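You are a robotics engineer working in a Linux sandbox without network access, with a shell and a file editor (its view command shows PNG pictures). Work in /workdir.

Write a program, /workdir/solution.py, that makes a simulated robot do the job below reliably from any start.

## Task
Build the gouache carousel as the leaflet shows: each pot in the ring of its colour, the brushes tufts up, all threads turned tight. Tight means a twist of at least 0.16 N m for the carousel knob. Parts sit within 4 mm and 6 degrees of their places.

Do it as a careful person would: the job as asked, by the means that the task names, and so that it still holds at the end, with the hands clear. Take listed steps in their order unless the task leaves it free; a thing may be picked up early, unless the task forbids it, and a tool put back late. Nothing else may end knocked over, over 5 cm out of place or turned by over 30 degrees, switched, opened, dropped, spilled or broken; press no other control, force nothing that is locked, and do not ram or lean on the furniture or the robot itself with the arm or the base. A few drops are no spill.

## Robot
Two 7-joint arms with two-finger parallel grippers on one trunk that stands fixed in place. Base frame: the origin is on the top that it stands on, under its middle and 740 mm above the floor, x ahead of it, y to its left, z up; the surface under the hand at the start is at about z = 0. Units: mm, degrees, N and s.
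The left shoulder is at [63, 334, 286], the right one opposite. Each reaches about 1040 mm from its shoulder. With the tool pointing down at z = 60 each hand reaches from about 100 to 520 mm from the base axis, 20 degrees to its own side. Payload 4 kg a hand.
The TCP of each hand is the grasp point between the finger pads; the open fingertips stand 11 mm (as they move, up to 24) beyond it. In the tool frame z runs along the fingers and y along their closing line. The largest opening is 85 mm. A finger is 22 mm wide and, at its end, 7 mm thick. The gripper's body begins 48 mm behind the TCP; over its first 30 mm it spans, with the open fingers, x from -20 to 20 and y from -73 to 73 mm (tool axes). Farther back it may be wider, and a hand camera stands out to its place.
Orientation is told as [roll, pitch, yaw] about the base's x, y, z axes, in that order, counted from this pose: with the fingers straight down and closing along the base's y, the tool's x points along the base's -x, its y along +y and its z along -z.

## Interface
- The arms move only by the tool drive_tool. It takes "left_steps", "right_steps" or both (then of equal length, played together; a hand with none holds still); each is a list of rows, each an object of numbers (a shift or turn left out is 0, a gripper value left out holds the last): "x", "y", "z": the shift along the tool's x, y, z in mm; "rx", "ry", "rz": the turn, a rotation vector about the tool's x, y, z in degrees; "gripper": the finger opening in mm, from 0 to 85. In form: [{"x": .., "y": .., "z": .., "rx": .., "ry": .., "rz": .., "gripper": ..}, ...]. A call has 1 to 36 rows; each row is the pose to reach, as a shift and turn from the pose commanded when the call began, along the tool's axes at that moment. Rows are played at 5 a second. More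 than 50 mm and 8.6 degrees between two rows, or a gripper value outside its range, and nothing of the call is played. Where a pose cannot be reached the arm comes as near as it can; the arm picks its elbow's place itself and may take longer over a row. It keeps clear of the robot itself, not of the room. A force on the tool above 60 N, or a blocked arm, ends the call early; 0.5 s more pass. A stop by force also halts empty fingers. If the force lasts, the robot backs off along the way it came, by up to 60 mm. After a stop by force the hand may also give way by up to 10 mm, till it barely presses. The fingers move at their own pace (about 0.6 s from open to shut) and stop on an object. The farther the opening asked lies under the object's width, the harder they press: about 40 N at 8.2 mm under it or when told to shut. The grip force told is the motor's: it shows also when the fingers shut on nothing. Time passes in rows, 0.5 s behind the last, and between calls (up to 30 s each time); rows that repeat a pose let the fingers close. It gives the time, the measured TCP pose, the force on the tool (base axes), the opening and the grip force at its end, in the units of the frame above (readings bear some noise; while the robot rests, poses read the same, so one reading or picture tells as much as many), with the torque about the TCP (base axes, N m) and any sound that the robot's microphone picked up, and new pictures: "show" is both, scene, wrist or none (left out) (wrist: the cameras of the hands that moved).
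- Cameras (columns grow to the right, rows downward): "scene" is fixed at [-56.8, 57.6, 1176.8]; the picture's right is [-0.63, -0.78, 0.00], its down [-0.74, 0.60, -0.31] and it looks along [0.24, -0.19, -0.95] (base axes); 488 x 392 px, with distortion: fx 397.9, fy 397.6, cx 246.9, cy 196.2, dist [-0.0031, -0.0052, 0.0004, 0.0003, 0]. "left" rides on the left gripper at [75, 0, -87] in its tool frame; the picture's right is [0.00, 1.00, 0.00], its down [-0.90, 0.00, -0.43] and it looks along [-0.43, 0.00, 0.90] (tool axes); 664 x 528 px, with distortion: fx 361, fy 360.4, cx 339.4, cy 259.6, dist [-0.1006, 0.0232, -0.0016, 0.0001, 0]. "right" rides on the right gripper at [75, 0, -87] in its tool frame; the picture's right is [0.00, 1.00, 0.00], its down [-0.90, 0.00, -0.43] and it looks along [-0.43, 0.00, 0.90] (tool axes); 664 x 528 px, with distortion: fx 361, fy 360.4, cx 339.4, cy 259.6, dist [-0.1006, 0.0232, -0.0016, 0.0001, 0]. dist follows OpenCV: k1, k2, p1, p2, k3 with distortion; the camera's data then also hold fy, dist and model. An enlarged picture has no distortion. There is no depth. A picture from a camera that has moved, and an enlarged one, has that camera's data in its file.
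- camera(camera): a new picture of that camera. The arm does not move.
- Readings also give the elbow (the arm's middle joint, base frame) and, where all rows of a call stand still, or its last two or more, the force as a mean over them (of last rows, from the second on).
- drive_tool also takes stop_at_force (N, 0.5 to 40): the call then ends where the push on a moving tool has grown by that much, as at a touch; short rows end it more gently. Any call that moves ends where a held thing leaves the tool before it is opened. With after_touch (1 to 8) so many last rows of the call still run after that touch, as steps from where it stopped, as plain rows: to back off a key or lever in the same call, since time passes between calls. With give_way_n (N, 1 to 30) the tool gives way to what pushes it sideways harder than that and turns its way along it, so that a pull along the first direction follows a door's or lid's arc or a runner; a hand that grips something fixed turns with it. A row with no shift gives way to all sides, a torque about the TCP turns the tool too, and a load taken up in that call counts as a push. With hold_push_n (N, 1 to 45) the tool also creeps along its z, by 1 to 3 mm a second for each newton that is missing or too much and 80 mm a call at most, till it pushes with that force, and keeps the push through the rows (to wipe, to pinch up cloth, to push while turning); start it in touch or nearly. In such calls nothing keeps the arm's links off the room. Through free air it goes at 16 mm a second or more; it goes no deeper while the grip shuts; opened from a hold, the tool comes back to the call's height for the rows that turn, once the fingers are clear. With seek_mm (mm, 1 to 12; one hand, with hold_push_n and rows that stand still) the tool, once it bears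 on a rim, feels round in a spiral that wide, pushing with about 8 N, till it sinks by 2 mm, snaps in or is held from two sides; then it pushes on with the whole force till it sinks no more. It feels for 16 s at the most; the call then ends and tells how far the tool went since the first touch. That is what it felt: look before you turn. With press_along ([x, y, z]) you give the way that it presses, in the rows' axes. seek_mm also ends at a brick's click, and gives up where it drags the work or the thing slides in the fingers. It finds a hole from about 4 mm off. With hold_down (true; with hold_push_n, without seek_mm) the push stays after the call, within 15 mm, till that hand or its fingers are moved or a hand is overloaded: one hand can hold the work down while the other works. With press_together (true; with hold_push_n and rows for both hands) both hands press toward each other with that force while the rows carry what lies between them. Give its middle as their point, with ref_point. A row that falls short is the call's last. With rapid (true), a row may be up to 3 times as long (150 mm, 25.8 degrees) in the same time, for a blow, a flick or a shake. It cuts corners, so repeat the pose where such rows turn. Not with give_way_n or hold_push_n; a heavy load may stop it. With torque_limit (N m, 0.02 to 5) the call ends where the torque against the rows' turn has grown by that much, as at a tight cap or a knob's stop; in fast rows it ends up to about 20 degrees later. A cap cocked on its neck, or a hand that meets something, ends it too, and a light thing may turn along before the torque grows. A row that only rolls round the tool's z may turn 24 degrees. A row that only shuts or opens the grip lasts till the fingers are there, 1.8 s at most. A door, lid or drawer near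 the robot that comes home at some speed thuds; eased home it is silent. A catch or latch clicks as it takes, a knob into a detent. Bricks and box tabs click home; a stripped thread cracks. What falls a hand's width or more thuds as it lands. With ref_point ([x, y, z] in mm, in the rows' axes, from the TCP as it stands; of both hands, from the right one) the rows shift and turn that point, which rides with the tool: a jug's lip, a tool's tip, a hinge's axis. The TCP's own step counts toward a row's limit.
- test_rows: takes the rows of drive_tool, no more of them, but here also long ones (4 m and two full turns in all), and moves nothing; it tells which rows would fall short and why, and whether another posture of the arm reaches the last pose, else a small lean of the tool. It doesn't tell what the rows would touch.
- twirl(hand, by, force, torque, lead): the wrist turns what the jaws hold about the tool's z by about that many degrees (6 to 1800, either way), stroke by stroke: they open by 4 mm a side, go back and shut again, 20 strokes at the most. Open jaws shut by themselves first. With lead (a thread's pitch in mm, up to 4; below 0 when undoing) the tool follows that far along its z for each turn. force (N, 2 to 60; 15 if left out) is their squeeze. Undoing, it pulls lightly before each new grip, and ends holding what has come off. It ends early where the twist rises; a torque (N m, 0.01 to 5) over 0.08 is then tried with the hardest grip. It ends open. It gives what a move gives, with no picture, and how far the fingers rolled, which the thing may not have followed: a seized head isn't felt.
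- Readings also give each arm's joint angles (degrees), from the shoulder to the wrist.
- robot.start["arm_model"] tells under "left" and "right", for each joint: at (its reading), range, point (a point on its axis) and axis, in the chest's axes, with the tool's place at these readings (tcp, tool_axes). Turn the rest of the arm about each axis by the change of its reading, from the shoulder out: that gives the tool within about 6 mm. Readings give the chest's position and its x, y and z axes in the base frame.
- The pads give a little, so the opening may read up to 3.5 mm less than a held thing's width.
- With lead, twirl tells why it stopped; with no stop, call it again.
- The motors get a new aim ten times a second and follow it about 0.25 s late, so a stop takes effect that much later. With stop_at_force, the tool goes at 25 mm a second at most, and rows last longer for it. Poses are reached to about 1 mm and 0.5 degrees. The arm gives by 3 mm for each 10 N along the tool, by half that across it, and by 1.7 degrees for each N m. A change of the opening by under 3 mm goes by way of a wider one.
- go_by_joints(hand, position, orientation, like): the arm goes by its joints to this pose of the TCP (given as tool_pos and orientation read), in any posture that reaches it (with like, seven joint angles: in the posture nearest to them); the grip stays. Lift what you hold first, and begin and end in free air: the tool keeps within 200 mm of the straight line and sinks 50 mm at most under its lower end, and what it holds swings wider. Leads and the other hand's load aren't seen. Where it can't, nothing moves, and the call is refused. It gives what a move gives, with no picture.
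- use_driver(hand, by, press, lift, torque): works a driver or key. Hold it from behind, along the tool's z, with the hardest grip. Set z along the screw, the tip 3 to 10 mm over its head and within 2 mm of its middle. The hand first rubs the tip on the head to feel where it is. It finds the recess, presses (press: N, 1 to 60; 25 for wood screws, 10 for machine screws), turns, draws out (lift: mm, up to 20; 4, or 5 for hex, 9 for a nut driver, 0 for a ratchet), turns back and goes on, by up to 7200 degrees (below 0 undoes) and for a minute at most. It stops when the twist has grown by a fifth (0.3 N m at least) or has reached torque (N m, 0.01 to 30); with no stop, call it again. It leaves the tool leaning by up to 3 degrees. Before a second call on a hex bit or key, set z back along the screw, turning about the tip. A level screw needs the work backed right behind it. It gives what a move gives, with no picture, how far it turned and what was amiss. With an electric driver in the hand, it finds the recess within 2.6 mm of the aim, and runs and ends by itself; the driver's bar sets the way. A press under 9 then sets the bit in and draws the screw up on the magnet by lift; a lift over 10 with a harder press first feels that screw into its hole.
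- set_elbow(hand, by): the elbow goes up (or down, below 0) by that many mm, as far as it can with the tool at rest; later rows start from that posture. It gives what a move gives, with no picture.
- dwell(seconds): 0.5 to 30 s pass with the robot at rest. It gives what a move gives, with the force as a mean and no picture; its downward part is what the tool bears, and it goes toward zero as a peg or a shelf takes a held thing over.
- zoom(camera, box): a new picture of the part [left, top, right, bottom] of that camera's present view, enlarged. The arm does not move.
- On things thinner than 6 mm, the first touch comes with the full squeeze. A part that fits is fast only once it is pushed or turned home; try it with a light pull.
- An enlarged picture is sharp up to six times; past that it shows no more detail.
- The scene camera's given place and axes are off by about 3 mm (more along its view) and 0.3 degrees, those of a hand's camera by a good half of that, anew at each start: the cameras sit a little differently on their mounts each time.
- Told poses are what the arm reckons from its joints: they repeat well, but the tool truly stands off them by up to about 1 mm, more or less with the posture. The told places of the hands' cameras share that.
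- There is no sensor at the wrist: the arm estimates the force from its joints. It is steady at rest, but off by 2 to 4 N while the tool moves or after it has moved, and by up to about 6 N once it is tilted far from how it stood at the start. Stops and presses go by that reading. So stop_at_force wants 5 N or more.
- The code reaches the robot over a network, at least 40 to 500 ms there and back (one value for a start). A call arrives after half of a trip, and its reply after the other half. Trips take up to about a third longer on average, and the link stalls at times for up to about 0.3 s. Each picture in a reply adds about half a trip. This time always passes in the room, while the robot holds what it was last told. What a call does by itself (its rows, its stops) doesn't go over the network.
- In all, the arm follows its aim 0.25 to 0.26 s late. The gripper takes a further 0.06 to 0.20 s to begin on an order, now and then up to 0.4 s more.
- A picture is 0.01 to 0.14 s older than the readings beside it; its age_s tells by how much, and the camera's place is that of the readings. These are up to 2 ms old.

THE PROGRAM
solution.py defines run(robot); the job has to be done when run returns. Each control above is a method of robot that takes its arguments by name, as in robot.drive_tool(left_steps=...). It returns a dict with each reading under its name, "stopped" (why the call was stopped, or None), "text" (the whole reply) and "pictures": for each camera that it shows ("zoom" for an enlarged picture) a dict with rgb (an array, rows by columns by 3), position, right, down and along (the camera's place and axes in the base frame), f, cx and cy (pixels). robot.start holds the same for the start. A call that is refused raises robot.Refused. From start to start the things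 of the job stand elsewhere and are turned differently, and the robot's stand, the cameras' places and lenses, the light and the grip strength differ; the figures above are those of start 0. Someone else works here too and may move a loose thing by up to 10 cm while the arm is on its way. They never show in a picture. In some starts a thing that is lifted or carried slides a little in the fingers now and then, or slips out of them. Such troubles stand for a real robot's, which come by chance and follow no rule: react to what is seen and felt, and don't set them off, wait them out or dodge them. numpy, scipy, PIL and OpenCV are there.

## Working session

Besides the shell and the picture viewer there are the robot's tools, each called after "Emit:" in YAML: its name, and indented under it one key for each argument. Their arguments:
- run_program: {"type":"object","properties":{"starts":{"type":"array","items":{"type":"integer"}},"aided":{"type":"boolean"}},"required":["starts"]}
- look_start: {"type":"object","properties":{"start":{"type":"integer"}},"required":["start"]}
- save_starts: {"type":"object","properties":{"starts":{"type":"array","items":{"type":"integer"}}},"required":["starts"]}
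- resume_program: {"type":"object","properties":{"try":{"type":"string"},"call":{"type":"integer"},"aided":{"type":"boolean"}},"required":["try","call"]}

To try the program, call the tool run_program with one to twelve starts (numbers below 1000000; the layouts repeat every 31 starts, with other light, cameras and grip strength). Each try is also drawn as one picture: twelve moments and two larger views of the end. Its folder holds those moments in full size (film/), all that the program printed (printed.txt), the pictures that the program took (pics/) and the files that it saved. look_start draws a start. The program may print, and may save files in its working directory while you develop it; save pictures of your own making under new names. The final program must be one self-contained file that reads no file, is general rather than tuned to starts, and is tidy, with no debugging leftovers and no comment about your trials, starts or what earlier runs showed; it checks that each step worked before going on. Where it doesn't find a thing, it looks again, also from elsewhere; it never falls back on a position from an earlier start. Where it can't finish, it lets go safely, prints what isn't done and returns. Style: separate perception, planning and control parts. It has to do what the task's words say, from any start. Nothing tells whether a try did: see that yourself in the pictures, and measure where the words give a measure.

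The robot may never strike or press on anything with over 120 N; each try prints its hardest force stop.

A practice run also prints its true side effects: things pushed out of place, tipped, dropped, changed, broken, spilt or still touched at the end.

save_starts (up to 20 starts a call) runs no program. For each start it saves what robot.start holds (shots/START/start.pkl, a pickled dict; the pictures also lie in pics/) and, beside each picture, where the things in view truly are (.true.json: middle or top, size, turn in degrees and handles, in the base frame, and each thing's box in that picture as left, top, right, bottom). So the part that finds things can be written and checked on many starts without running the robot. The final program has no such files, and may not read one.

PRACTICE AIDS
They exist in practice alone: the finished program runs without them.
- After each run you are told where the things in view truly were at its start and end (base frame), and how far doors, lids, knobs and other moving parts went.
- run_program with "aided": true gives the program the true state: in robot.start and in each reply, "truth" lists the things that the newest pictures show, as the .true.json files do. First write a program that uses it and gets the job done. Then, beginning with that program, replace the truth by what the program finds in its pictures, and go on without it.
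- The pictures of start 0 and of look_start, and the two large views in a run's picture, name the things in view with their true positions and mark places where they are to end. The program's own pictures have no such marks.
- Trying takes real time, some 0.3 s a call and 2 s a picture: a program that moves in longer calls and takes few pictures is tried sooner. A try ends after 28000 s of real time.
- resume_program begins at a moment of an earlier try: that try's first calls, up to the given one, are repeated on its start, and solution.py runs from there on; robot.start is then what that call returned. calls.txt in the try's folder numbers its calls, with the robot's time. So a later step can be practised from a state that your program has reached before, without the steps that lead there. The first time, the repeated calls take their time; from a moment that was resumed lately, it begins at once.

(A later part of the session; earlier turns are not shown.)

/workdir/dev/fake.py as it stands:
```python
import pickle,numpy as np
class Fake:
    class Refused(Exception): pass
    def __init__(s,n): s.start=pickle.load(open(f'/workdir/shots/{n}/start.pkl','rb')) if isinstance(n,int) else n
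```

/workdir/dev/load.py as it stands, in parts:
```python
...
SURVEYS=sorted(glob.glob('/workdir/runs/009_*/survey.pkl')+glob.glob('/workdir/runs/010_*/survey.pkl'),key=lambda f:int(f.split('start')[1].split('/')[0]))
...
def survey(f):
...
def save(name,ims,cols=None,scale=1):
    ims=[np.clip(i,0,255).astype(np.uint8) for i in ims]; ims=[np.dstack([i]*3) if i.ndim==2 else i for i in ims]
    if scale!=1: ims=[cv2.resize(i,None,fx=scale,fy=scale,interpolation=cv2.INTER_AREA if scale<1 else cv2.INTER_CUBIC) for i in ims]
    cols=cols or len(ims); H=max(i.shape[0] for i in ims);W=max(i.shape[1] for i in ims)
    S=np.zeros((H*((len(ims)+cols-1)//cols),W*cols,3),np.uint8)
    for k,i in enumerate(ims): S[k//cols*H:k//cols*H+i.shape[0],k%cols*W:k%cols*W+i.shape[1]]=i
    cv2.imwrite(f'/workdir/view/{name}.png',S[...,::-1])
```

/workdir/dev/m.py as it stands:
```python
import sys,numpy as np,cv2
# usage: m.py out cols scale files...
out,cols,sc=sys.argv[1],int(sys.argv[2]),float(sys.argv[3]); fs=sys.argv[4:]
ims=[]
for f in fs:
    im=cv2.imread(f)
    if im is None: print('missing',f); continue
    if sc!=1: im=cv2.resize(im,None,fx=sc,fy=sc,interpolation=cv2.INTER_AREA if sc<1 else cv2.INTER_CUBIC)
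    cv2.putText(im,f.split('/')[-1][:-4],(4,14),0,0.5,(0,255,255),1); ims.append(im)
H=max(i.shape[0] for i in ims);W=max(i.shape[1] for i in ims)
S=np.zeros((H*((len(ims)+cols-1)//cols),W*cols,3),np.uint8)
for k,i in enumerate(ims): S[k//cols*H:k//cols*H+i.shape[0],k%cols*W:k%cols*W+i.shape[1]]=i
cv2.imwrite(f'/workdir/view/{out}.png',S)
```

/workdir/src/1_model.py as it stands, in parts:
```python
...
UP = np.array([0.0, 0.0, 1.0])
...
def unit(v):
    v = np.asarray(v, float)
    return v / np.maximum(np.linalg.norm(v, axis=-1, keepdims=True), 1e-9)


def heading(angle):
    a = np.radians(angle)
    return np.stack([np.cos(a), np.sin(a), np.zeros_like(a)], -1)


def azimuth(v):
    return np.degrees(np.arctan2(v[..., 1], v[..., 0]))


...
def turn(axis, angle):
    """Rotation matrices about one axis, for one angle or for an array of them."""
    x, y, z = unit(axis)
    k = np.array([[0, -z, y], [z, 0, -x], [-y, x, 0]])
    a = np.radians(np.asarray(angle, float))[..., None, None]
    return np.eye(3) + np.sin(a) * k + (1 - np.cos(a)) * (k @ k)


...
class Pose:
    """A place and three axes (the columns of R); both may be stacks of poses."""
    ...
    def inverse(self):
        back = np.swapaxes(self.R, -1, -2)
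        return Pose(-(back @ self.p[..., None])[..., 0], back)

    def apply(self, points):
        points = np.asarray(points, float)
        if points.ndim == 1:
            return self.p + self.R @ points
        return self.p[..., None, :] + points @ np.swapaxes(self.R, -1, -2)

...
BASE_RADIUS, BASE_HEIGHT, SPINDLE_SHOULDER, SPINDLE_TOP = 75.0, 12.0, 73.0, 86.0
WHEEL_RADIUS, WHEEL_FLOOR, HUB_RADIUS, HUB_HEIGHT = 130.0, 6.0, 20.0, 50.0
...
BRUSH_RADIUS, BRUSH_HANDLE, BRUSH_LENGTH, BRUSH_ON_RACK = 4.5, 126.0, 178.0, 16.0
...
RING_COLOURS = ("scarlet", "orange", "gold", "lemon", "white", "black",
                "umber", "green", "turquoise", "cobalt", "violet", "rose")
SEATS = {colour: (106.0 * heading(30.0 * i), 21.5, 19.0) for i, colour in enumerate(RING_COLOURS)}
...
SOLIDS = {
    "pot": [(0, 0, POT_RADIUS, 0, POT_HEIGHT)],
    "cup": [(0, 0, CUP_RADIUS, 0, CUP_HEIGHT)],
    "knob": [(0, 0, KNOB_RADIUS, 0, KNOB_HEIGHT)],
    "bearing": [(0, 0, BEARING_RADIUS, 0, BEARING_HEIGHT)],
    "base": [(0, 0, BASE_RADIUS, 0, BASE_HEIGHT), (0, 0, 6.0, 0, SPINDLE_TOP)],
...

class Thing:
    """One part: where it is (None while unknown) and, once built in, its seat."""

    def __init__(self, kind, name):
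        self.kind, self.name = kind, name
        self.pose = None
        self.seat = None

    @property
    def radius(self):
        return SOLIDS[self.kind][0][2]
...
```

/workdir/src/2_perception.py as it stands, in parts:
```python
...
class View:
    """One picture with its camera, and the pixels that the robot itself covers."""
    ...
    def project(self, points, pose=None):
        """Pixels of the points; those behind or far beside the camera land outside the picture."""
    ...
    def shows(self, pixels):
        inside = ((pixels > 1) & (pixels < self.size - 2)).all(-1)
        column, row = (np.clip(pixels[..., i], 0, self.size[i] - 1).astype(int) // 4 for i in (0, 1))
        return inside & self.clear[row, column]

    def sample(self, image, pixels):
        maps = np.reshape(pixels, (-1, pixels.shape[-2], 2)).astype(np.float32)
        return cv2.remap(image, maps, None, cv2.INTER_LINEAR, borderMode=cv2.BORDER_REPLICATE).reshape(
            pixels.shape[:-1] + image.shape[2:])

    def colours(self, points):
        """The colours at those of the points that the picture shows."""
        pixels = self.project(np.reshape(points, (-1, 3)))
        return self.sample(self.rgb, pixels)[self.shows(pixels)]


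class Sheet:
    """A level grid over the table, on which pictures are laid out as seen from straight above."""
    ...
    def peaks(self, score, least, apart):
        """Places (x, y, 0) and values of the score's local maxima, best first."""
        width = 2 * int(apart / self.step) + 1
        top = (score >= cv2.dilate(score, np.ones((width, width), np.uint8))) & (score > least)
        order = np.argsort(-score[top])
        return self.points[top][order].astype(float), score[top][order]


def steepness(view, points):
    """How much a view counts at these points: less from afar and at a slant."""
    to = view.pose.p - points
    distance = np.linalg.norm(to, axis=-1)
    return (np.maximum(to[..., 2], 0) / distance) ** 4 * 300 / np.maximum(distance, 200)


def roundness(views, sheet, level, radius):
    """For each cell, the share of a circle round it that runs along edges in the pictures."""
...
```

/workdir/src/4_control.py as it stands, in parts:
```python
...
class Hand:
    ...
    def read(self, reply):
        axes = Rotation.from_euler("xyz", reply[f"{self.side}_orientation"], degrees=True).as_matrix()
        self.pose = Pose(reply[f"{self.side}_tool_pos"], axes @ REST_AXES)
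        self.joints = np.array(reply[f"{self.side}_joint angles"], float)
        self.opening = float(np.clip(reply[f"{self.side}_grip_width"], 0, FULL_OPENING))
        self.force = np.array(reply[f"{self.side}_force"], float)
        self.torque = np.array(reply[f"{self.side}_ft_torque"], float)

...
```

View /workdir/view/a.png

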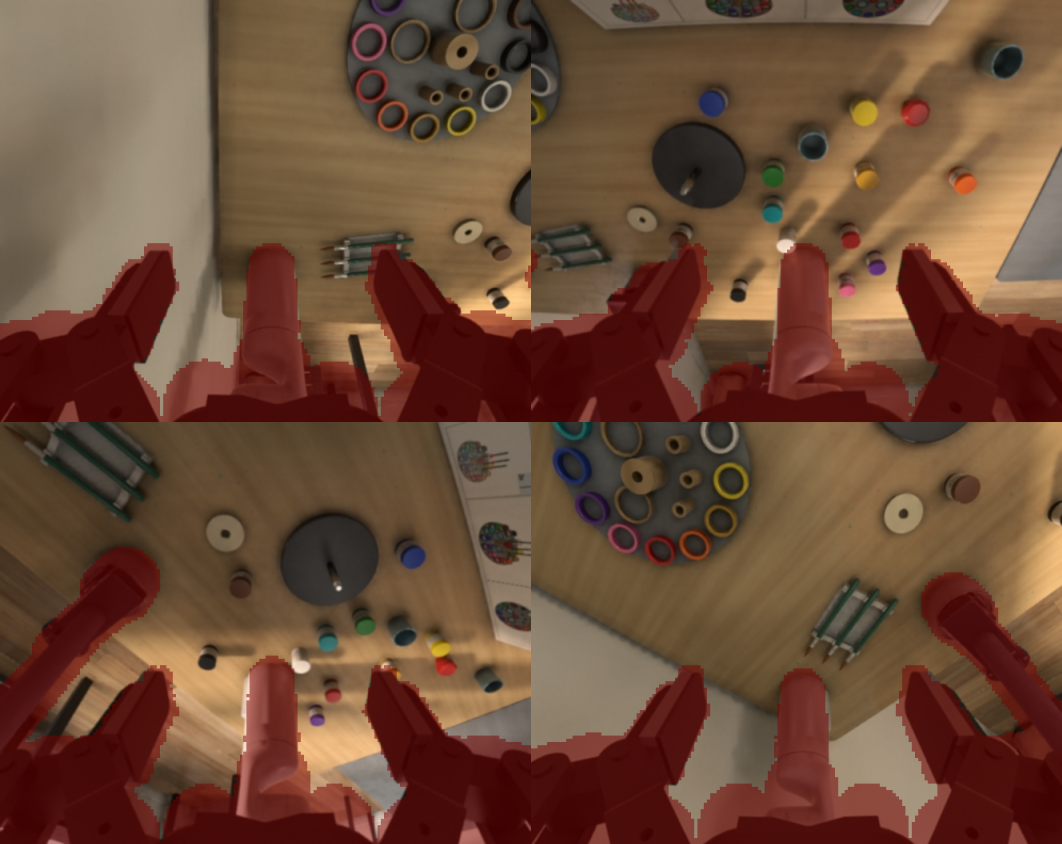

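```bash
cd /workdir && cat > dev/t2.py <<'E'
exec(open('/workdir/dev/load.py').read())
sh=Sheet((-80,-750),(760,850),2.0)
def disc(r0,r1,n=40):
    k=np.arange(n); return np.sqrt(r0**2+(r1**2-r0**2)*(k+.5)/n)[:,None]*heading(k*137.508)
rows=[];tiles=[]
for f in SURVEYS:
    views,truth,room=survey(f)
    S=roundness(views,sh,40,17); P,V=sh.peaks(S,0.3,20)
    pts=[(n,P[np.linalg.norm(P[:,:2]-c[:2],axis=1).argmin()]) for n,c,_ in truth if n in RING_COLOURS]
    # knob: red peak not a pot
    w=[c for n,c,_ in truth if 'wheel' in n][0]
    S2=roundness(views,sh,32,19); P2,V2=sh.peaks(S2,0.3,20); best=(-9,)
    for p in P2:
        if min(np.linalg.norm(p[:2]-c[:2]) for n,c,_ in truth)<30 or np.linalg.norm(p[:2]-w[:2])<140: continue
        c=np.vstack([v.colours(p+35*UP+disc(0,10)) for v in views])
        if len(c)>30:
            c=np.median(c,0); s=np.log(c[0]/c[1:].max())
            if s>best[0]: best=(s,p)
    pts.append(('knob',best[1]))
    pts+= [('cup',c*[1,1,0]) for n,c,_ in truth if 'cup' in n]
    pts+= [('bearing',c*[1,1,0]) for n,c,_ in truth if 'bearing' in n]
    for n,p in pts:
        for v in views:
            lev={'knob':36,'bearing':10}.get(n,40)
            c=v.colours(p+lev*UP+(disc(0,11) if n!='bearing' else disc(11,22))); t=v.colours(p+disc(35,80,150))
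            if len(c)>30 and len(t)>60: rows.append((f.split('/')[-2],n,np.median(c,0),np.median(t,0),steepness(v,p+40*UP),p))
pickle.dump(rows,open('dev/colours.pkl','wb'))
E
python3 dev/t2.py && cat > dev/t3.py <<'E'
exec(open('/workdir/dev/load.py').read())
rows=pickle.load(open('dev/colours.pkl','rb'))
names=list(RING_COLOURS)+['knob','cup','bearing']
T=np.array([r[3] for r in rows]); print('table',np.median(T,0),np.percentile(np.log(T[:,0]/T[:,2]),[1,10,50,90,99]),np.percentile(np.log(T[:,0]/T[:,1]),[1,10,50,90,99]))
A=np.full((700,700,3),255,np.uint8);B=A.copy()
for n in names:
    R=[r for r in rows if r[1]==n and r[4]>0.12]
    L=np.array([np.log(r[2]/r[3]) for r in R]); col=np.median([r[2] for r in R],0)
    print(n.ljust(10),len(R),col,np.median(L,0),'bright',np.percentile(L[:,0],[2,10,90,98]))
    W=np.array([r[2]/r[3]*[160,130,92] for r in R]); 
    for w in W:
        l=np.log(w+5); a,b=l[0]-l[1],l[1]-l[2]
        cv2.circle(A,(int(300+a*220),int(400-b*220)),2,tuple(map(float,col*0.9)),-1)
        cv2.circle(B,(int(300+a*220),int(650-(np.log(w.max())-3.3)*240)),2,tuple(map(float,col*0.9)),-1)
save('a',[A,B])
E
python3 dev/t3.py
```

```text
table [154.06 125.92  92.97] [0.33 0.38 0.51 0.69 0.76] [0.12 0.14 0.19 0.28 0.34]
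scarlet    44 [183.54  54.56  55.2 ] [ 0.17 -0.8  -0.51] bright [0.11 0.13 0.22 0.23]
orange     44 [206.58  99.16  53.77] [ 0.3  -0.23 -0.53] bright [0.24 0.26 0.34 0.4 ]
gold       43 [178.06 143.68  58.78] [ 0.15  0.07 -0.49] bright [0.03 0.06 0.22 0.25]
lemon      51 [207.43 185.44  60.13] [ 0.28  0.37 -0.5 ] bright [0.21 0.23 0.32 0.47]
white      40 [221.14 206.3  194.25] [0.3  0.46 0.74] bright [0.18 0.27 0.54 0.62]
black      35 [56.3  55.41 55.22] [-0.99 -0.8  -0.5 ] bright [-1.3  -1.14 -0.77 -0.68]
umber      47 [103.27  68.79  53.98] [-0.42 -0.63 -0.55] bright [-0.49 -0.47 -0.35 -0.3 ]
green      43 [ 62.25 132.1   63.98] [-0.88  0.03 -0.35] bright [-1.2  -1.11 -0.72 -0.59]
turquoise  39 [ 50.69 139.64 139.19] [-1.11  0.11  0.46] bright [-1.46 -1.32 -0.84 -0.71]
cobalt     47 [ 56.59  74.42 153.62] [-0.97 -0.52  0.53] bright [-1.19 -1.12 -0.67 -0.64]
violet     36 [117.18  68.94 155.75] [-0.39 -0.74  0.38] bright [-0.48 -0.46 -0.29 -0.19]
rose       36 [205.25 103.15 133.42] [ 0.29 -0.16  0.41] bright [0.23 0.24 0.36 0.43]
knob       42 [152.86  56.25  51.96] [-0.01 -0.83 -0.53] bright [-0.18 -0.07  0.06  0.09]
cup        96 [38.07 52.1  58.2 ] [-1.34 -0.86 -0.43] bright [-1.77 -1.64 -0.8  -0.63]
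bearing    36 [176.03 161.56 142.25] [0.17 0.3  0.45] bright [0.11 0.13 0.25 0.27]
```

View /workdir/view/a.png

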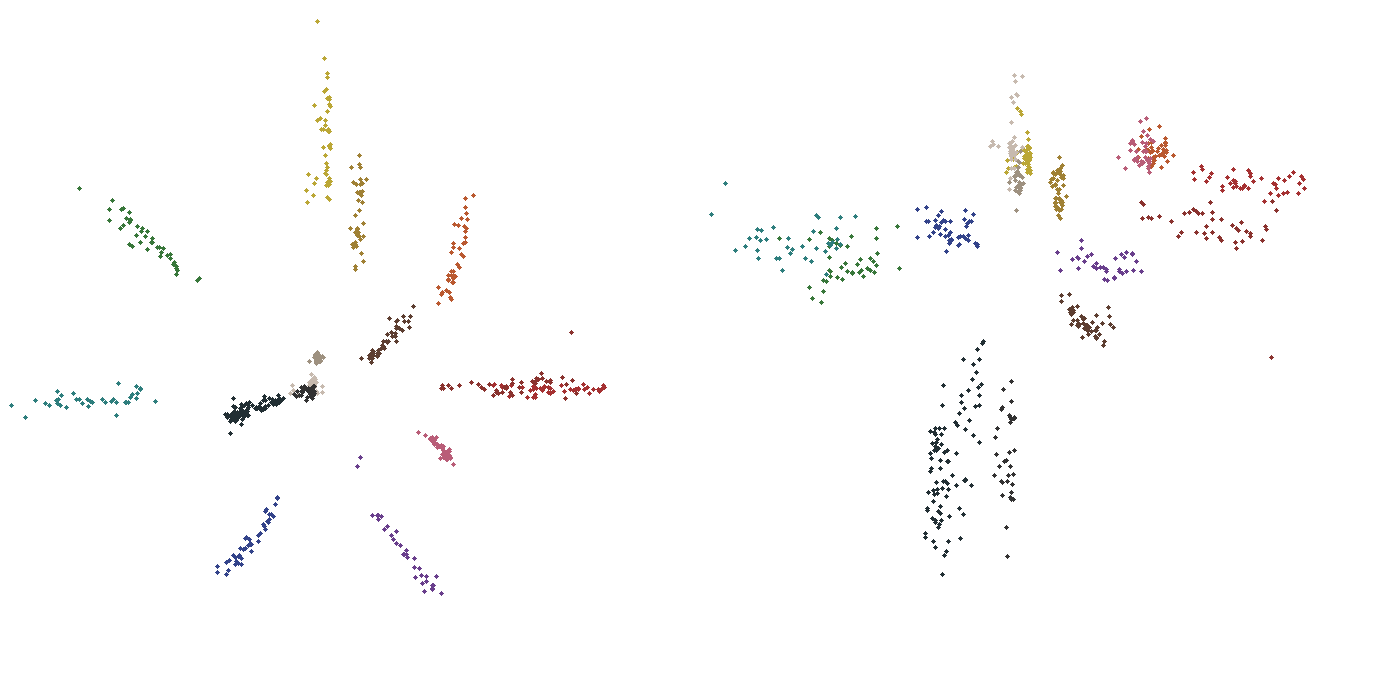

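```bash
cd /workdir && ls runs/00[4-7]_start0/*.p* | tr '\n' ' '; python3 dev/m.py a 6 0.45 $(ls runs/00[4-7]_start0/*.png | grep -v film)
```

```text
runs/004_start0/base.pkl runs/004_start0/base.png runs/004_start0/brush.pkl runs/004_start0/brush.png runs/004_start0/film.png runs/004_start0/leaf.pkl runs/004_start0/leaf.png runs/004_start0/solution.py runs/004_start0/wheel.pkl runs/004_start0/wheel.png runs/004_start0/z0.pkl runs/004_start0/z0.png runs/004_start0/z1.pkl runs/004_start0/z1.png runs/004_start0/z2.pkl runs/004_start0/z2.png runs/004_start0/z3.pkl runs/004_start0/z3.png runs/004_start0/z4.pkl runs/004_start0/z4.png runs/005_start0/film.png runs/005_start0/solution.py runs/005_start0/w0.pkl runs/005_start0/w0.png runs/005_start0/w0_z0.pkl runs/005_start0/w0_z0.png runs/005_start0/w0_z1.pkl runs/005_start0/w0_z1.png runs/005_start0/w1.pkl runs/005_start0/w1.png runs/005_start0/w1_z0.pkl runs/005_start0/w1_z0.png runs/005_start0/w2.pkl runs/005_start0/w2.png runs/005_start0/w2_z0.pkl runs/005_start0/w2_z0.png runs/005_start0/w3.pkl runs/005_start0/w3.png runs/005_start0/w3_z0.pkl runs/005_start0/w3_z0.png runs/006_start0/b0.pkl runs/006_start0/b0.png runs/006_start0/b0_z0.pkl runs/006_start0/b0_z0.png runs/006_start0/b1.pkl runs/006_start0/b1.png runs/006_start0/b1_z0.pkl runs/006_start0/b1_z0.png runs/006_start0/b3.pkl runs/006_start0/b3.png runs/006_start0/b3_z0.pkl runs/006_start0/b3_z0.png runs/006_start0/film.png runs/006_start0/grip0.pkl runs/006_start0/grip0.png runs/006_start0/grip1.pkl runs/006_start0/grip1.png runs/006_start0/mast0.pkl runs/006_start0/mast0.png runs/006_start0/mast1.pkl runs/006_start0/mast1.png runs/006_start0/n0.pkl runs/006_start0/n0.png runs/006_start0/n0_z0.pkl runs/006_start0/n0_z0.png runs/006_start0/n0_z1.pkl runs/006_start0/n0_z1.png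 runs/006_start0/n1.pkl runs/006_start0/n1.png runs/006_start0/n1_z0.pkl runs/006_start0/n1_z0.png runs/006_start0/n1_z1.pkl runs/006_start0/n1_z1.png runs/006_start0/q0.pkl runs/006_start0/q0.png runs/006_start0/q0_z0.pkl runs/006_start0/q0_z0.png runs/006_start0/q0_z1.pkl runs/006_start0/q0_z1.png runs/006_start0/q1.pkl runs/006_start0/q1.png runs/006_start0/q1_z0.pkl runs/006_start0/q1_z0.png runs/006_start0/q1_z1.pkl runs/006_start0/q1_z1.png runs/006_start0/solution.py runs/006_start0/w0.pkl runs/006_start0/w0.png runs/006_start0/w0_z0.pkl runs/006_start0/w0_z0.png runs/006_start0/w0_z1.pkl runs/006_start0/w0_z1.png runs/006_start0/w1.pkl runs/006_start0/w1.png runs/006_start0/w1_z0.pkl runs/006_start0/w1_z0.png runs/007_start0/film.png runs/007_start0/g0_85.pkl runs/007_start0/g0_85.png runs/007_start0/g0_85_z0.pkl runs/007_start0/g0_85_z0.png runs/007_start0/g0_85_z1.pkl runs/007_start0/g0_85_z1.png runs/007_start0/g90_34.pkl runs/007_start0/g90_34.png runs/007_start0/g90_34_z0.pkl runs/007_start0/g90_34_z0.png runs/007_start0/g90_54.pkl runs/007_start0/g90_54.png runs/007_start0/g90_54_z0.pkl runs/007_start0/g90_54_z0.png runs/007_start0/g90_85.pkl runs/007_start0/g90_85.png runs/007_start0/g90_85_z0.pkl runs/007_start0/g90_85_z0.png runs/007_start0/g90_85_z1.pkl runs/007_start0/g90_85_z1.png runs/007_start0/g90_9.pkl runs/007_start0/g90_9.png runs/007_start0/g90_9_z0.pkl runs/007_start0/g90_9_z0.png runs/007_start0/leaf0.pkl runs/007_start0/leaf0.png runs/007_start0/leaf1.pkl runs/007_start0/leaf1.png runs/007_start0/mast0.pkl runs/007_start0/mast0.png runs/007_start0/mast0_z0.pkl runs/007_start0/mast0_z0.png runs/007_start0/n0.pkl runs/007_start0/n0.png runs/007_start0/n0_z0.pkl runs/007_start0/n0_z0.png runs/007_start0/own34.pkl runs/007_start0/own34.png runs/007_start0/own54.pkl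 runs/007_start0/own54.png runs/007_start0/own85.pkl runs/007_start0/own85.png runs/007_start0/own9.pkl runs/007_start0/own9.png runs/007_start0/solution.py 
```

View /workdir/view/a.png

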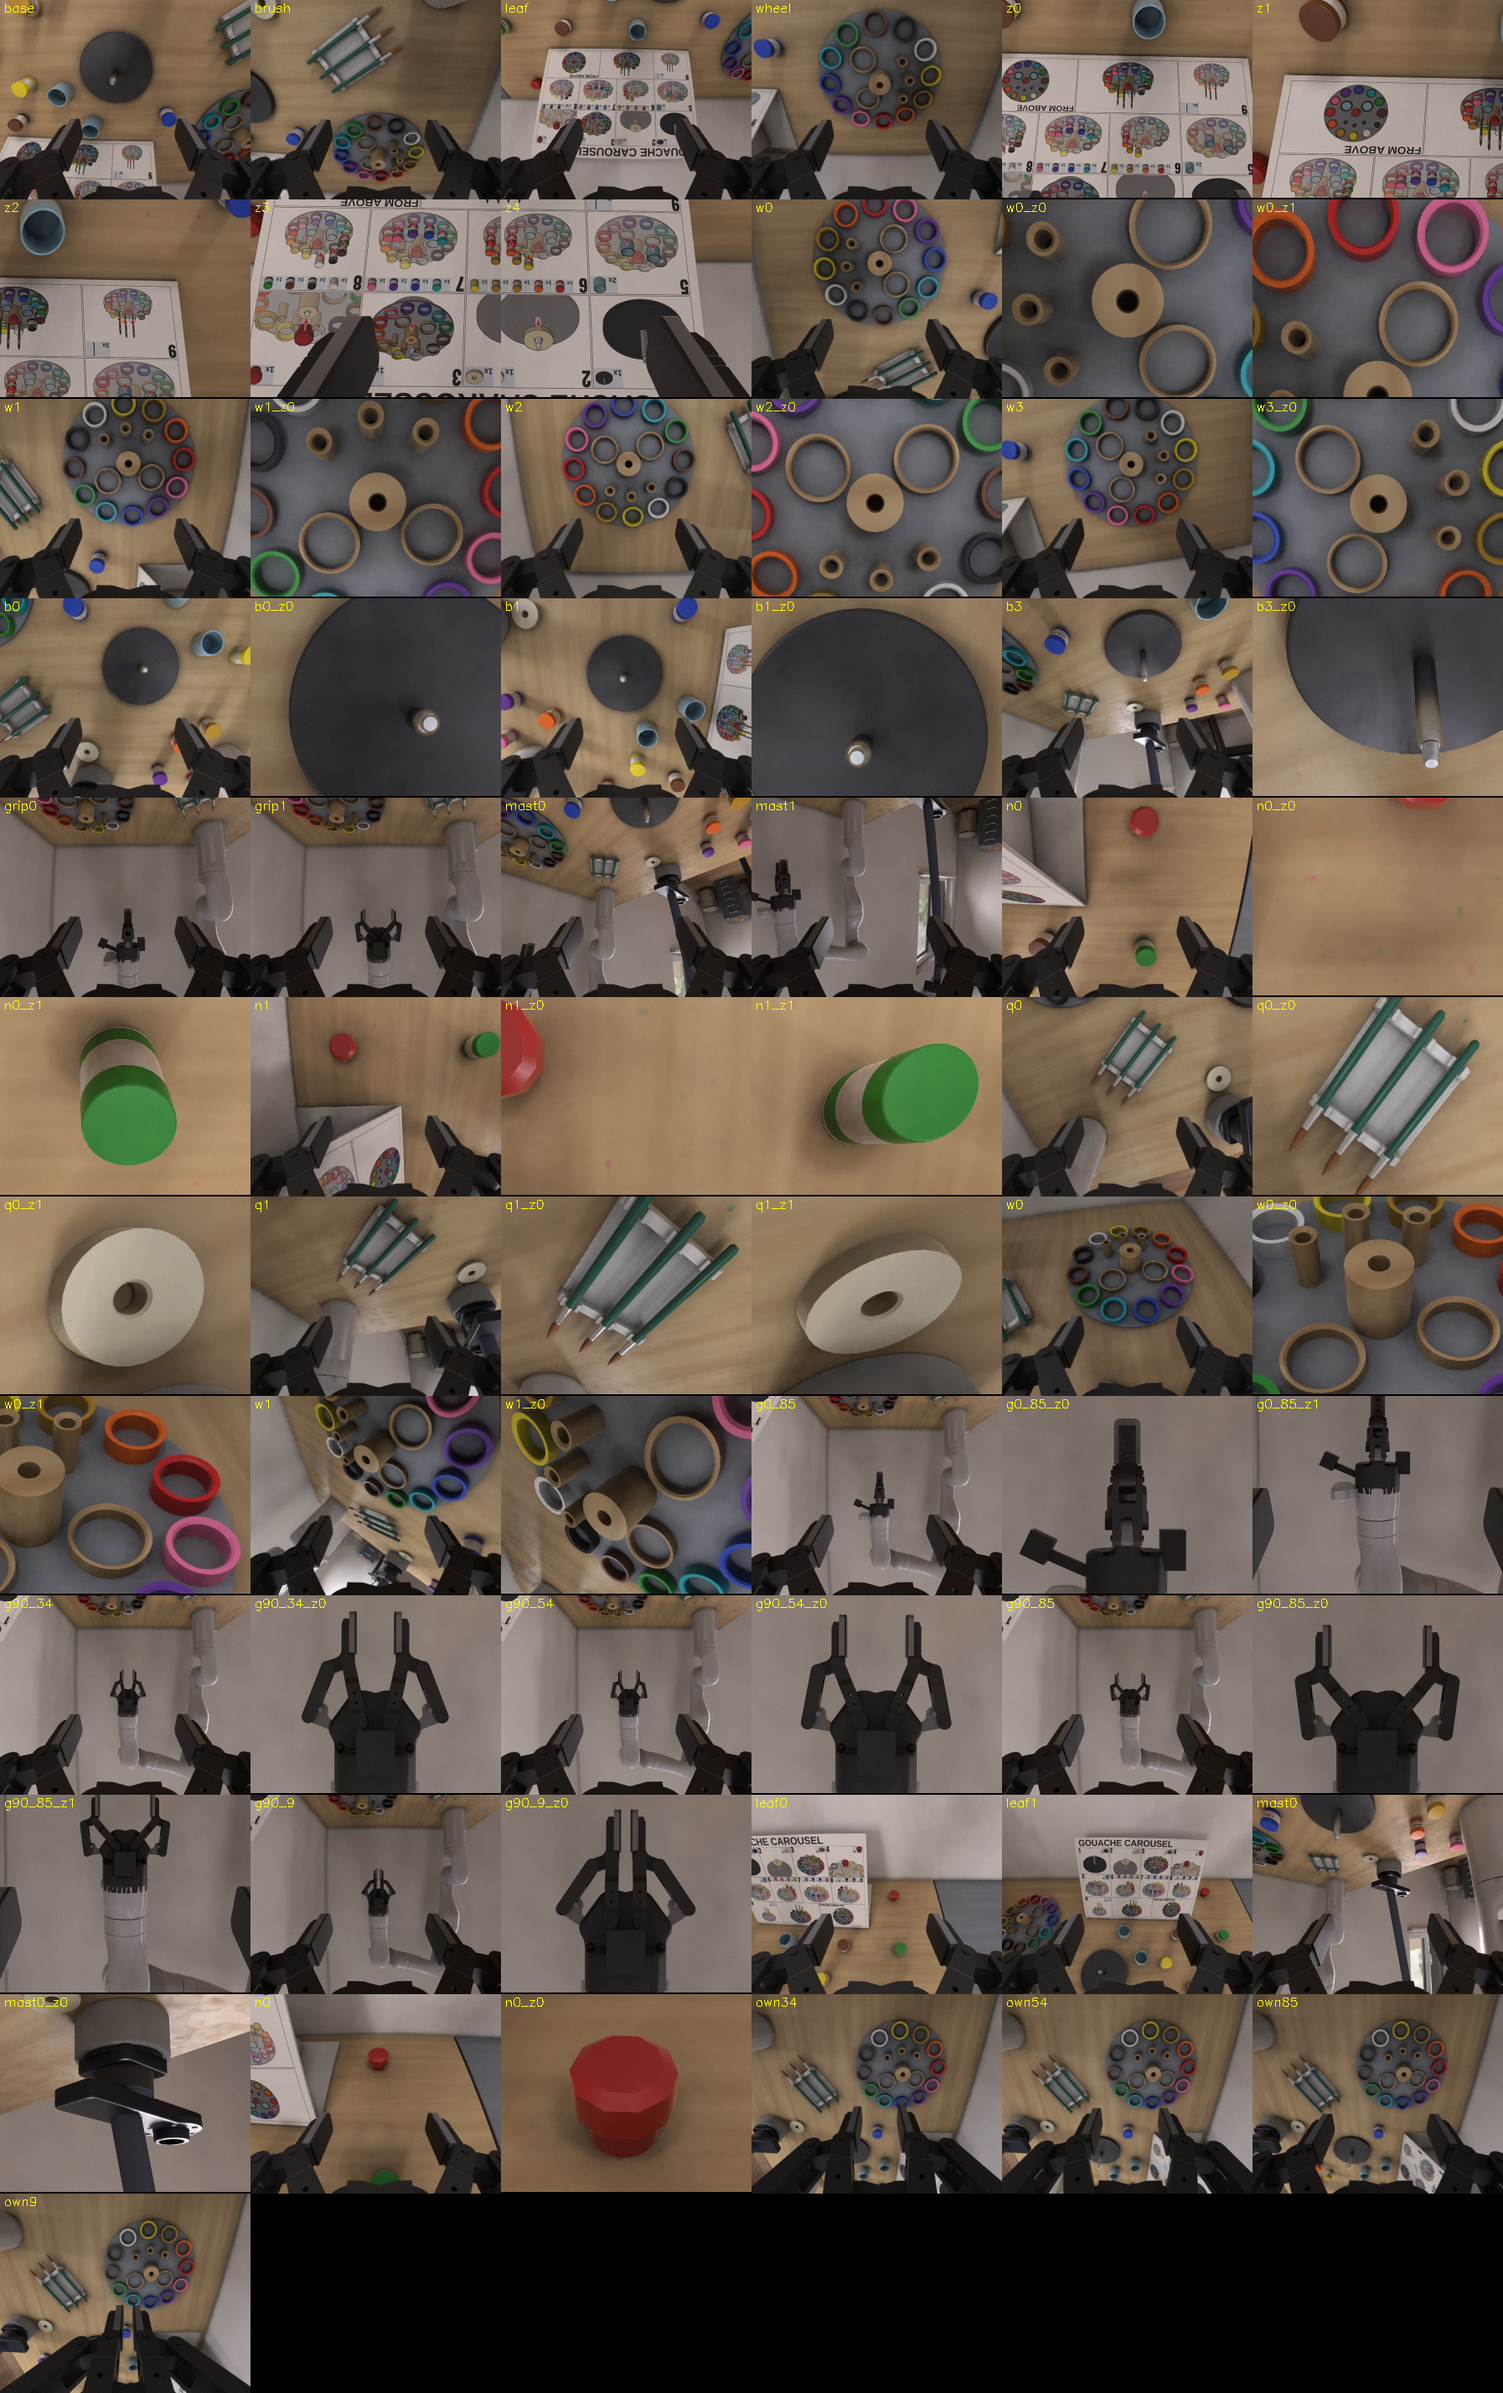

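```bash
cd /workdir && python3 - <<'E'
s=open('src/1_model.py').read()
s=s.replace('''

class Thing:''','''
# Edges that a picture can show. Circles are (x, y, radius, z, sort); the sort tells from
# where one is seen sharply. Walls are (radius, z, radius, z) and show as two side lines.
CIRCLES = {
    "pot": [(0, 0, 16.7, 39.7, "top"), (0, 0, 17, 29, "band"), (0, 0, 16, 12, "band"), (0, 0, 16, 1, "foot")],
    "cup": [(0, 0, 21, 40, "rim"), (0, 0, 19, 40, "mouth"), (0, 0, 21, 0.5, "foot")],
    "knob": [(0, 0, 18.5, 32, "top"), (0, 0, 18.5, 18, "foot"), (0, 0, 13, 0, "foot")],
    "bearing": [(0, 0, 27, 10, "rim"), (0, 0, 27, 0, "foot"), (0, 0, 6.4, 8.5, "mouth")],
    "base": [(0, 0, BASE_RADIUS, BASE_HEIGHT, "top"), (0, 0, BASE_RADIUS, 0, "foot")],
    "wheel": [(0, 0, HUB_RADIUS, HUB_HEIGHT, "rim")]
    + [(at[0], at[1], radius, rim, "top") for at, radius, rim in SEATS.values()]
    + [(at[0], at[1], radius - 5 + (radius > 22), rim - 2, "mouth") for at, radius, rim in SEATS.values() if radius > 9]
    + [(at[0], at[1], radius, WHEEL_FLOOR, "band") for at, radius, rim in SEATS.values()],
    "brush": [(0, 0, 4.2, BRUSH_HANDLE, "band"), (0, 0, 3.5, 152, "band"), (0, 0, 2.5, 0, "foot")],
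}
WALLS = {
    "pot": [(17, 30, 17, 39), (16, 2, 16, 24)],
    "cup": [(21, 2, 21, 38)],
    "knob": [(18.5, 19, 18.5, 31)],
    "brush": [(4.5, 10, 4.5, 124), (2.5, 0, 4.5, 8), (4, 128, 3.5, 150), (3.5, 154, 0.5, 177)],
}


class Thing:''')
open('src/1_model.py','w').write(s)
E
cat >> src/2_perception.py <<'E'


def outline(kind, eye):
    """Points on the edges of a part that the eye (in the part's frame) can see, and their tangents."""
    points, tangents = [], []
    for x, y, radius, z, sort in CIRCLES[kind]:
        count = int(np.clip(2.4 * radius, 16, 150))
        out = heading(np.arange(count) * 360.0 / count)
        on = np.array([x, y, z]) + radius * out
        facing, above = (out * unit(eye - on)).sum(1), eye[2] > z
        seen = {"rim": (facing < 0.5) == above if above else facing > 0.05,
                "top": facing < 0.03 if above else facing > 0.05,
                "foot": facing > (0.2 if kind != "knob" or z else 0.5) if above else facing < 0,
                "band": facing > 0.2, "mouth": (facing > -0.03) & above}[sort]
        points.append(on[seen])
        tangents.append(np.cross(UP, out[seen]))
    aside = math.hypot(eye[0], eye[1])
    for r0, z0, r1, z1 in WALLS.get(kind, ()):
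        if aside > max(1.5 * r0, 0.3 * abs(eye[2] - z0)):
            for out in heading(azimuth(eye) + np.array([-1, 1]) * math.degrees(math.acos(r0 / aside))):
                a, b = r0 * out + z0 * UP, r1 * out + z1 * UP
                points.append(np.linspace(a, b, 2 + int((z1 - z0) / 2.5)))
                tangents.append(np.broadcast_to(unit(b - a), points[-1].shape))
    return np.vstack(points), np.vstack(tangents)


def screened(points, eye, things):
    """Which of the points a part hides from the eye. A solid hides nothing that lies in it."""
    out = np.zeros(len(points), bool)
    for thing in things:
        back = thing.pose.inverse()
        x, y, radius, low, high = np.array(SOLIDS[thing.kind], float).T
        local = back.apply(points)
        ray = back.apply(eye) - local
        dx, dy, z = local[:, :1] - x, local[:, 1:2] - y, local[:, 2:]
        climb = np.where(np.abs(ray[:, 2:]) < 1e-6, 1e-6, ray[:, 2:])
        enter, leave = np.sort([(low - z) / climb, (high - z) / climb], 0).clip(0, 1)
        nearest = -(dx * ray[:, :1] + dy * ray[:, 1:2]) / np.maximum((ray[:, :2] ** 2).sum(1), 1e-6)[:, None]
        share = np.clip(nearest, enter, leave)
        crosses = (leave > enter) & (np.hypot(dx + share * ray[:, :1], dy + share * ray[:, 1:2]) < radius + 1)
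        inside = (np.hypot(dx, dy) < radius + 1.5) & (z > low - 1.5) & (z < high + 1.5)
        out |= (crosses & ~inside).any(1)
    return out


def match_edges(view, thing, others, reach):
    """Looks for the picture's edges up to reach mm from the thing's outline.

    Gives the outline's points, how each moves across its edge in the picture (pixels for
    each mm), how far off the edge lies (pixels) and how clear it is (0 to 1)."""
    eye = view.pose.p
    points, tangents = outline(thing.kind, thing.pose.inverse().apply(eye))
    points, tangents = thing.pose.apply(points), tangents @ thing.pose.R.T
    pixels = view.project(points)
    normals = unit(view.project(points + 0.1 * tangents) - pixels)[:, ::-1] * [1, -1]
    scale = view.focal[0] / np.linalg.norm(thing.middle - eye)
    window = max(reach * scale, 1.5)
    steps = np.arange(-math.ceil(2 * window) - 2, math.ceil(2 * window) + 3) / 2
    lines = pixels[:, None] + steps[:, None] * normals[:, None]
    keep = view.shows(lines[:, [0, len(steps) // 2, -1]]).all(1) & ~screened(points, eye, [thing, *others])
    points, pixels, normals, lines = points[keep], pixels[keep], normals[keep], lines[keep]
    if not len(points):
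        return points, points, np.zeros(0), np.zeros(0)
    profile = view.sample(np.sqrt(view.rgb), lines)
    slope = np.linalg.norm(profile[:, 2:] - profile[:, :-2], axis=2)
    peak = (slope[:, 1:-1] >= slope[:, 2:]) & (slope[:, 1:-1] >= slope[:, :-2])
    contrast = slope[:, 1:-1] / np.sqrt(np.median(view.rgb[::8, ::8]))
    merit = peak * contrast ** 2 / (contrast ** 2 + 0.03 ** 2)
    best = (merit * np.exp(-0.5 * (steps[2:-2] / window) ** 2)).argmax(1)
    rows = np.arange(len(points))
    before, at, after = (slope[rows, best + i] for i in range(3))
    offsets = steps[2:-2][best] + 0.25 * (after - before) / np.maximum(2 * at - before - after, 1e-6)
    rates = np.stack([((view.project(points + 0.1 * e) - pixels) * normals).sum(1) / 0.1 for e in np.eye(3)], 1)
    return points, rates, offsets, merit[rows, best]


def fit(views, thing, spread, axes=np.eye(3), others=(), reaches=(4, 2.5, 1.2, 0.8), mount_spread=None):
    """Moves the thing's pose onto the edges in the views; gives the share of its outline that is borne out.

    The spread tells how far it may be off: shifts along the axes, then turns about them.
    With mount_spread the camera's own place on the hand is corrected too."""
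    spread = np.r_[spread, np.zeros(6) if mount_spread is None else mount_spread] * np.tile(np.repeat([1, np.pi / 180], 3), 2)
    moved, support = np.zeros(12), 0.0
    for reach in reaches:
        rows, offsets, clarity, slack = [], [], [], []
        pivot = thing.middle
        for view in views:
            points, rates, offset, clear = match_edges(view, thing, others, reach)
            camera = view.pose
            rows.append(np.hstack([rates @ axes, np.cross(points - pivot, rates) @ axes,
                                   -rates @ camera.R, -np.cross(points - camera.p, rates) @ camera.R]) * spread)
            offsets.append(offset)
            clarity.append(clear)
            slack.append(np.maximum(0.5, 0.3 * reach * np.linalg.norm(rates, axis=1)))
        rows, offsets, clarity, slack = (np.concatenate(a) for a in (rows, offsets, clarity, slack))
        if len(rows) < 12:
            return 0.0
        step = np.zeros(12)
        for ease in (3, 2, 1, 1, 1):
            weights = clarity / (1 + ((offsets - rows @ step) / (ease * slack)) ** 2) ** 2 / (2 * slack) ** 2
            step = np.linalg.solve((rows.T * weights) @ rows + np.eye(12), (rows.T * weights) @ offsets - moved)
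        moved += step
        support = np.mean(clarity * (np.abs(offsets - rows @ step) < 2 * slack))
        shift, twist, camera_shift, camera_twist = (step * spread).reshape(4, 3)
        R = Rotation.from_rotvec(axes @ twist).as_matrix()
        thing.pose = Pose(pivot + axes @ shift + R @ (thing.pose.p - pivot), R @ thing.pose.R)
        for view in views:
            view.pose = view.pose @ Pose(camera_shift, Rotation.from_rotvec(camera_twist).as_matrix())
    return support
E
cat >> dev/load.py <<'E'
def ld(n,mount=None): return View(pickle.load(open(f'/workdir/runs/{n}.pkl','rb')),mount or Pose(np.zeros(3)),np.zeros((0,4)))
def mk(kind,p,R=None,name=None):
    t=Thing(kind,name or kind); t.pose=Pose(p,R); return t
def overlay(v,things,others=(),sc=2,crop=None,found=False):
    im=cv2.resize(v.rgb*(150/np.percentile(v.rgb,80)),None,fx=sc,fy=sc,interpolation=cv2.INTER_CUBIC).clip(0,255).astype(np.uint8); allp=[]
    for t in things:
        P,r,o,c=match_edges(v,t,others,1.0); uv=(v.project(P)+.5)*sc-.5; allp.append(uv)
        for q,oo,cc in zip(uv,o,c): cv2.circle(im,tuple((q*16).round().astype(int)),int(16*0.9),(0,255,255) if abs(oo)<1 and cc>.4 else (255,0,255),-1,cv2.LINE_AA,4)
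    a=np.vstack(allp)
    if crop and len(a):
        lo=np.maximum(a.min(0)-crop,0).astype(int); hi=(a.max(0)+crop).astype(int); im=im[lo[1]:hi[1],lo[0]:hi[0]]
    return im
E
cat > dev/t4.py <<'E'
exec(open('/workdir/dev/load.py').read())
import json
T={}
for f in glob.glob('shots/0/pics/*.true.json'):
    for t in json.load(open(f))['things']: T[t['name']+str(t['centre'])]=t
print([ (t['name'],t['centre'],t['yaw'],t['size']) for t in T.values() if 'pot' not in t['name']])
ims=[]
def go(names,t,spread,sc=2):
    for n in names:
        v=ld(n); u=mk(t.kind,t.pose.p,t.pose.R); s=fit([v],u,spread,reaches=(6,4,2,1,.6,.4)); print(n,t.kind,u.pose.p,azimuth(u.pose.R[:,0]).round(1),round(s,2)); ims.append(overlay(v,[u],sc=sc,crop=30))
go(['006_start0/n0_z1','006_start0/n1_z1'],mk('pot',[399,-541,0]),[5,5,5,0,0,0],1.5)
go(['006_start0/q0_z1'],mk('bearing',[93,5,0]),[5,5,5,0,0,0],1.2)
go(['004_start0/z2'],mk('cup',[420,-179,0]),[5,5,0,0,0,0],3)
go(['006_start0/w0_z1'],mk('wheel',[459,217,0],turn(UP,5)),[5,5,0,0,0,3],1)
go(['005_start0/w1'],mk('wheel',[459,217,0],turn(UP,5)),[5,5,0,0,0,3],1.8)
save('a',ims,3)
E
python3 dev/t4.py
```

```text
[('bearing ring', [93.0, 5.0, 5.0], -90.0, [54.0, 51.0, 10.0]), ('paint wheel', [459.0, 217.0, 25.0], 5.0, [260.0, 260.0, 50.0]), ('rinsing cup', [420.0, -179.0, 20.0], 161.0, [42.0, 42.0, 40.0]), ('rinsing cup', [331.0, -236.0, 20.0], 112.0, [42.0, 42.0, 40.0])]
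006_start0/n0_z1 pot [ 398.32 -541.11   -2.22] 0.0 0.69
006_start0/n1_z1 pot [ 398.3  -540.48   -1.38] 0.0 0.72
006_start0/q0_z1 bearing [92.85  4.45  0.54] 0.0 0.85
004_start0/z2 cup [ 419.7  -178.29    0.  ] 0.0 0.95
006_start0/w0_z1 wheel [459.14 214.66   0.  ] 4.9 0.67
005_start0/w1 wheel [460.26 215.83   0.  ] 4.9 0.9
```

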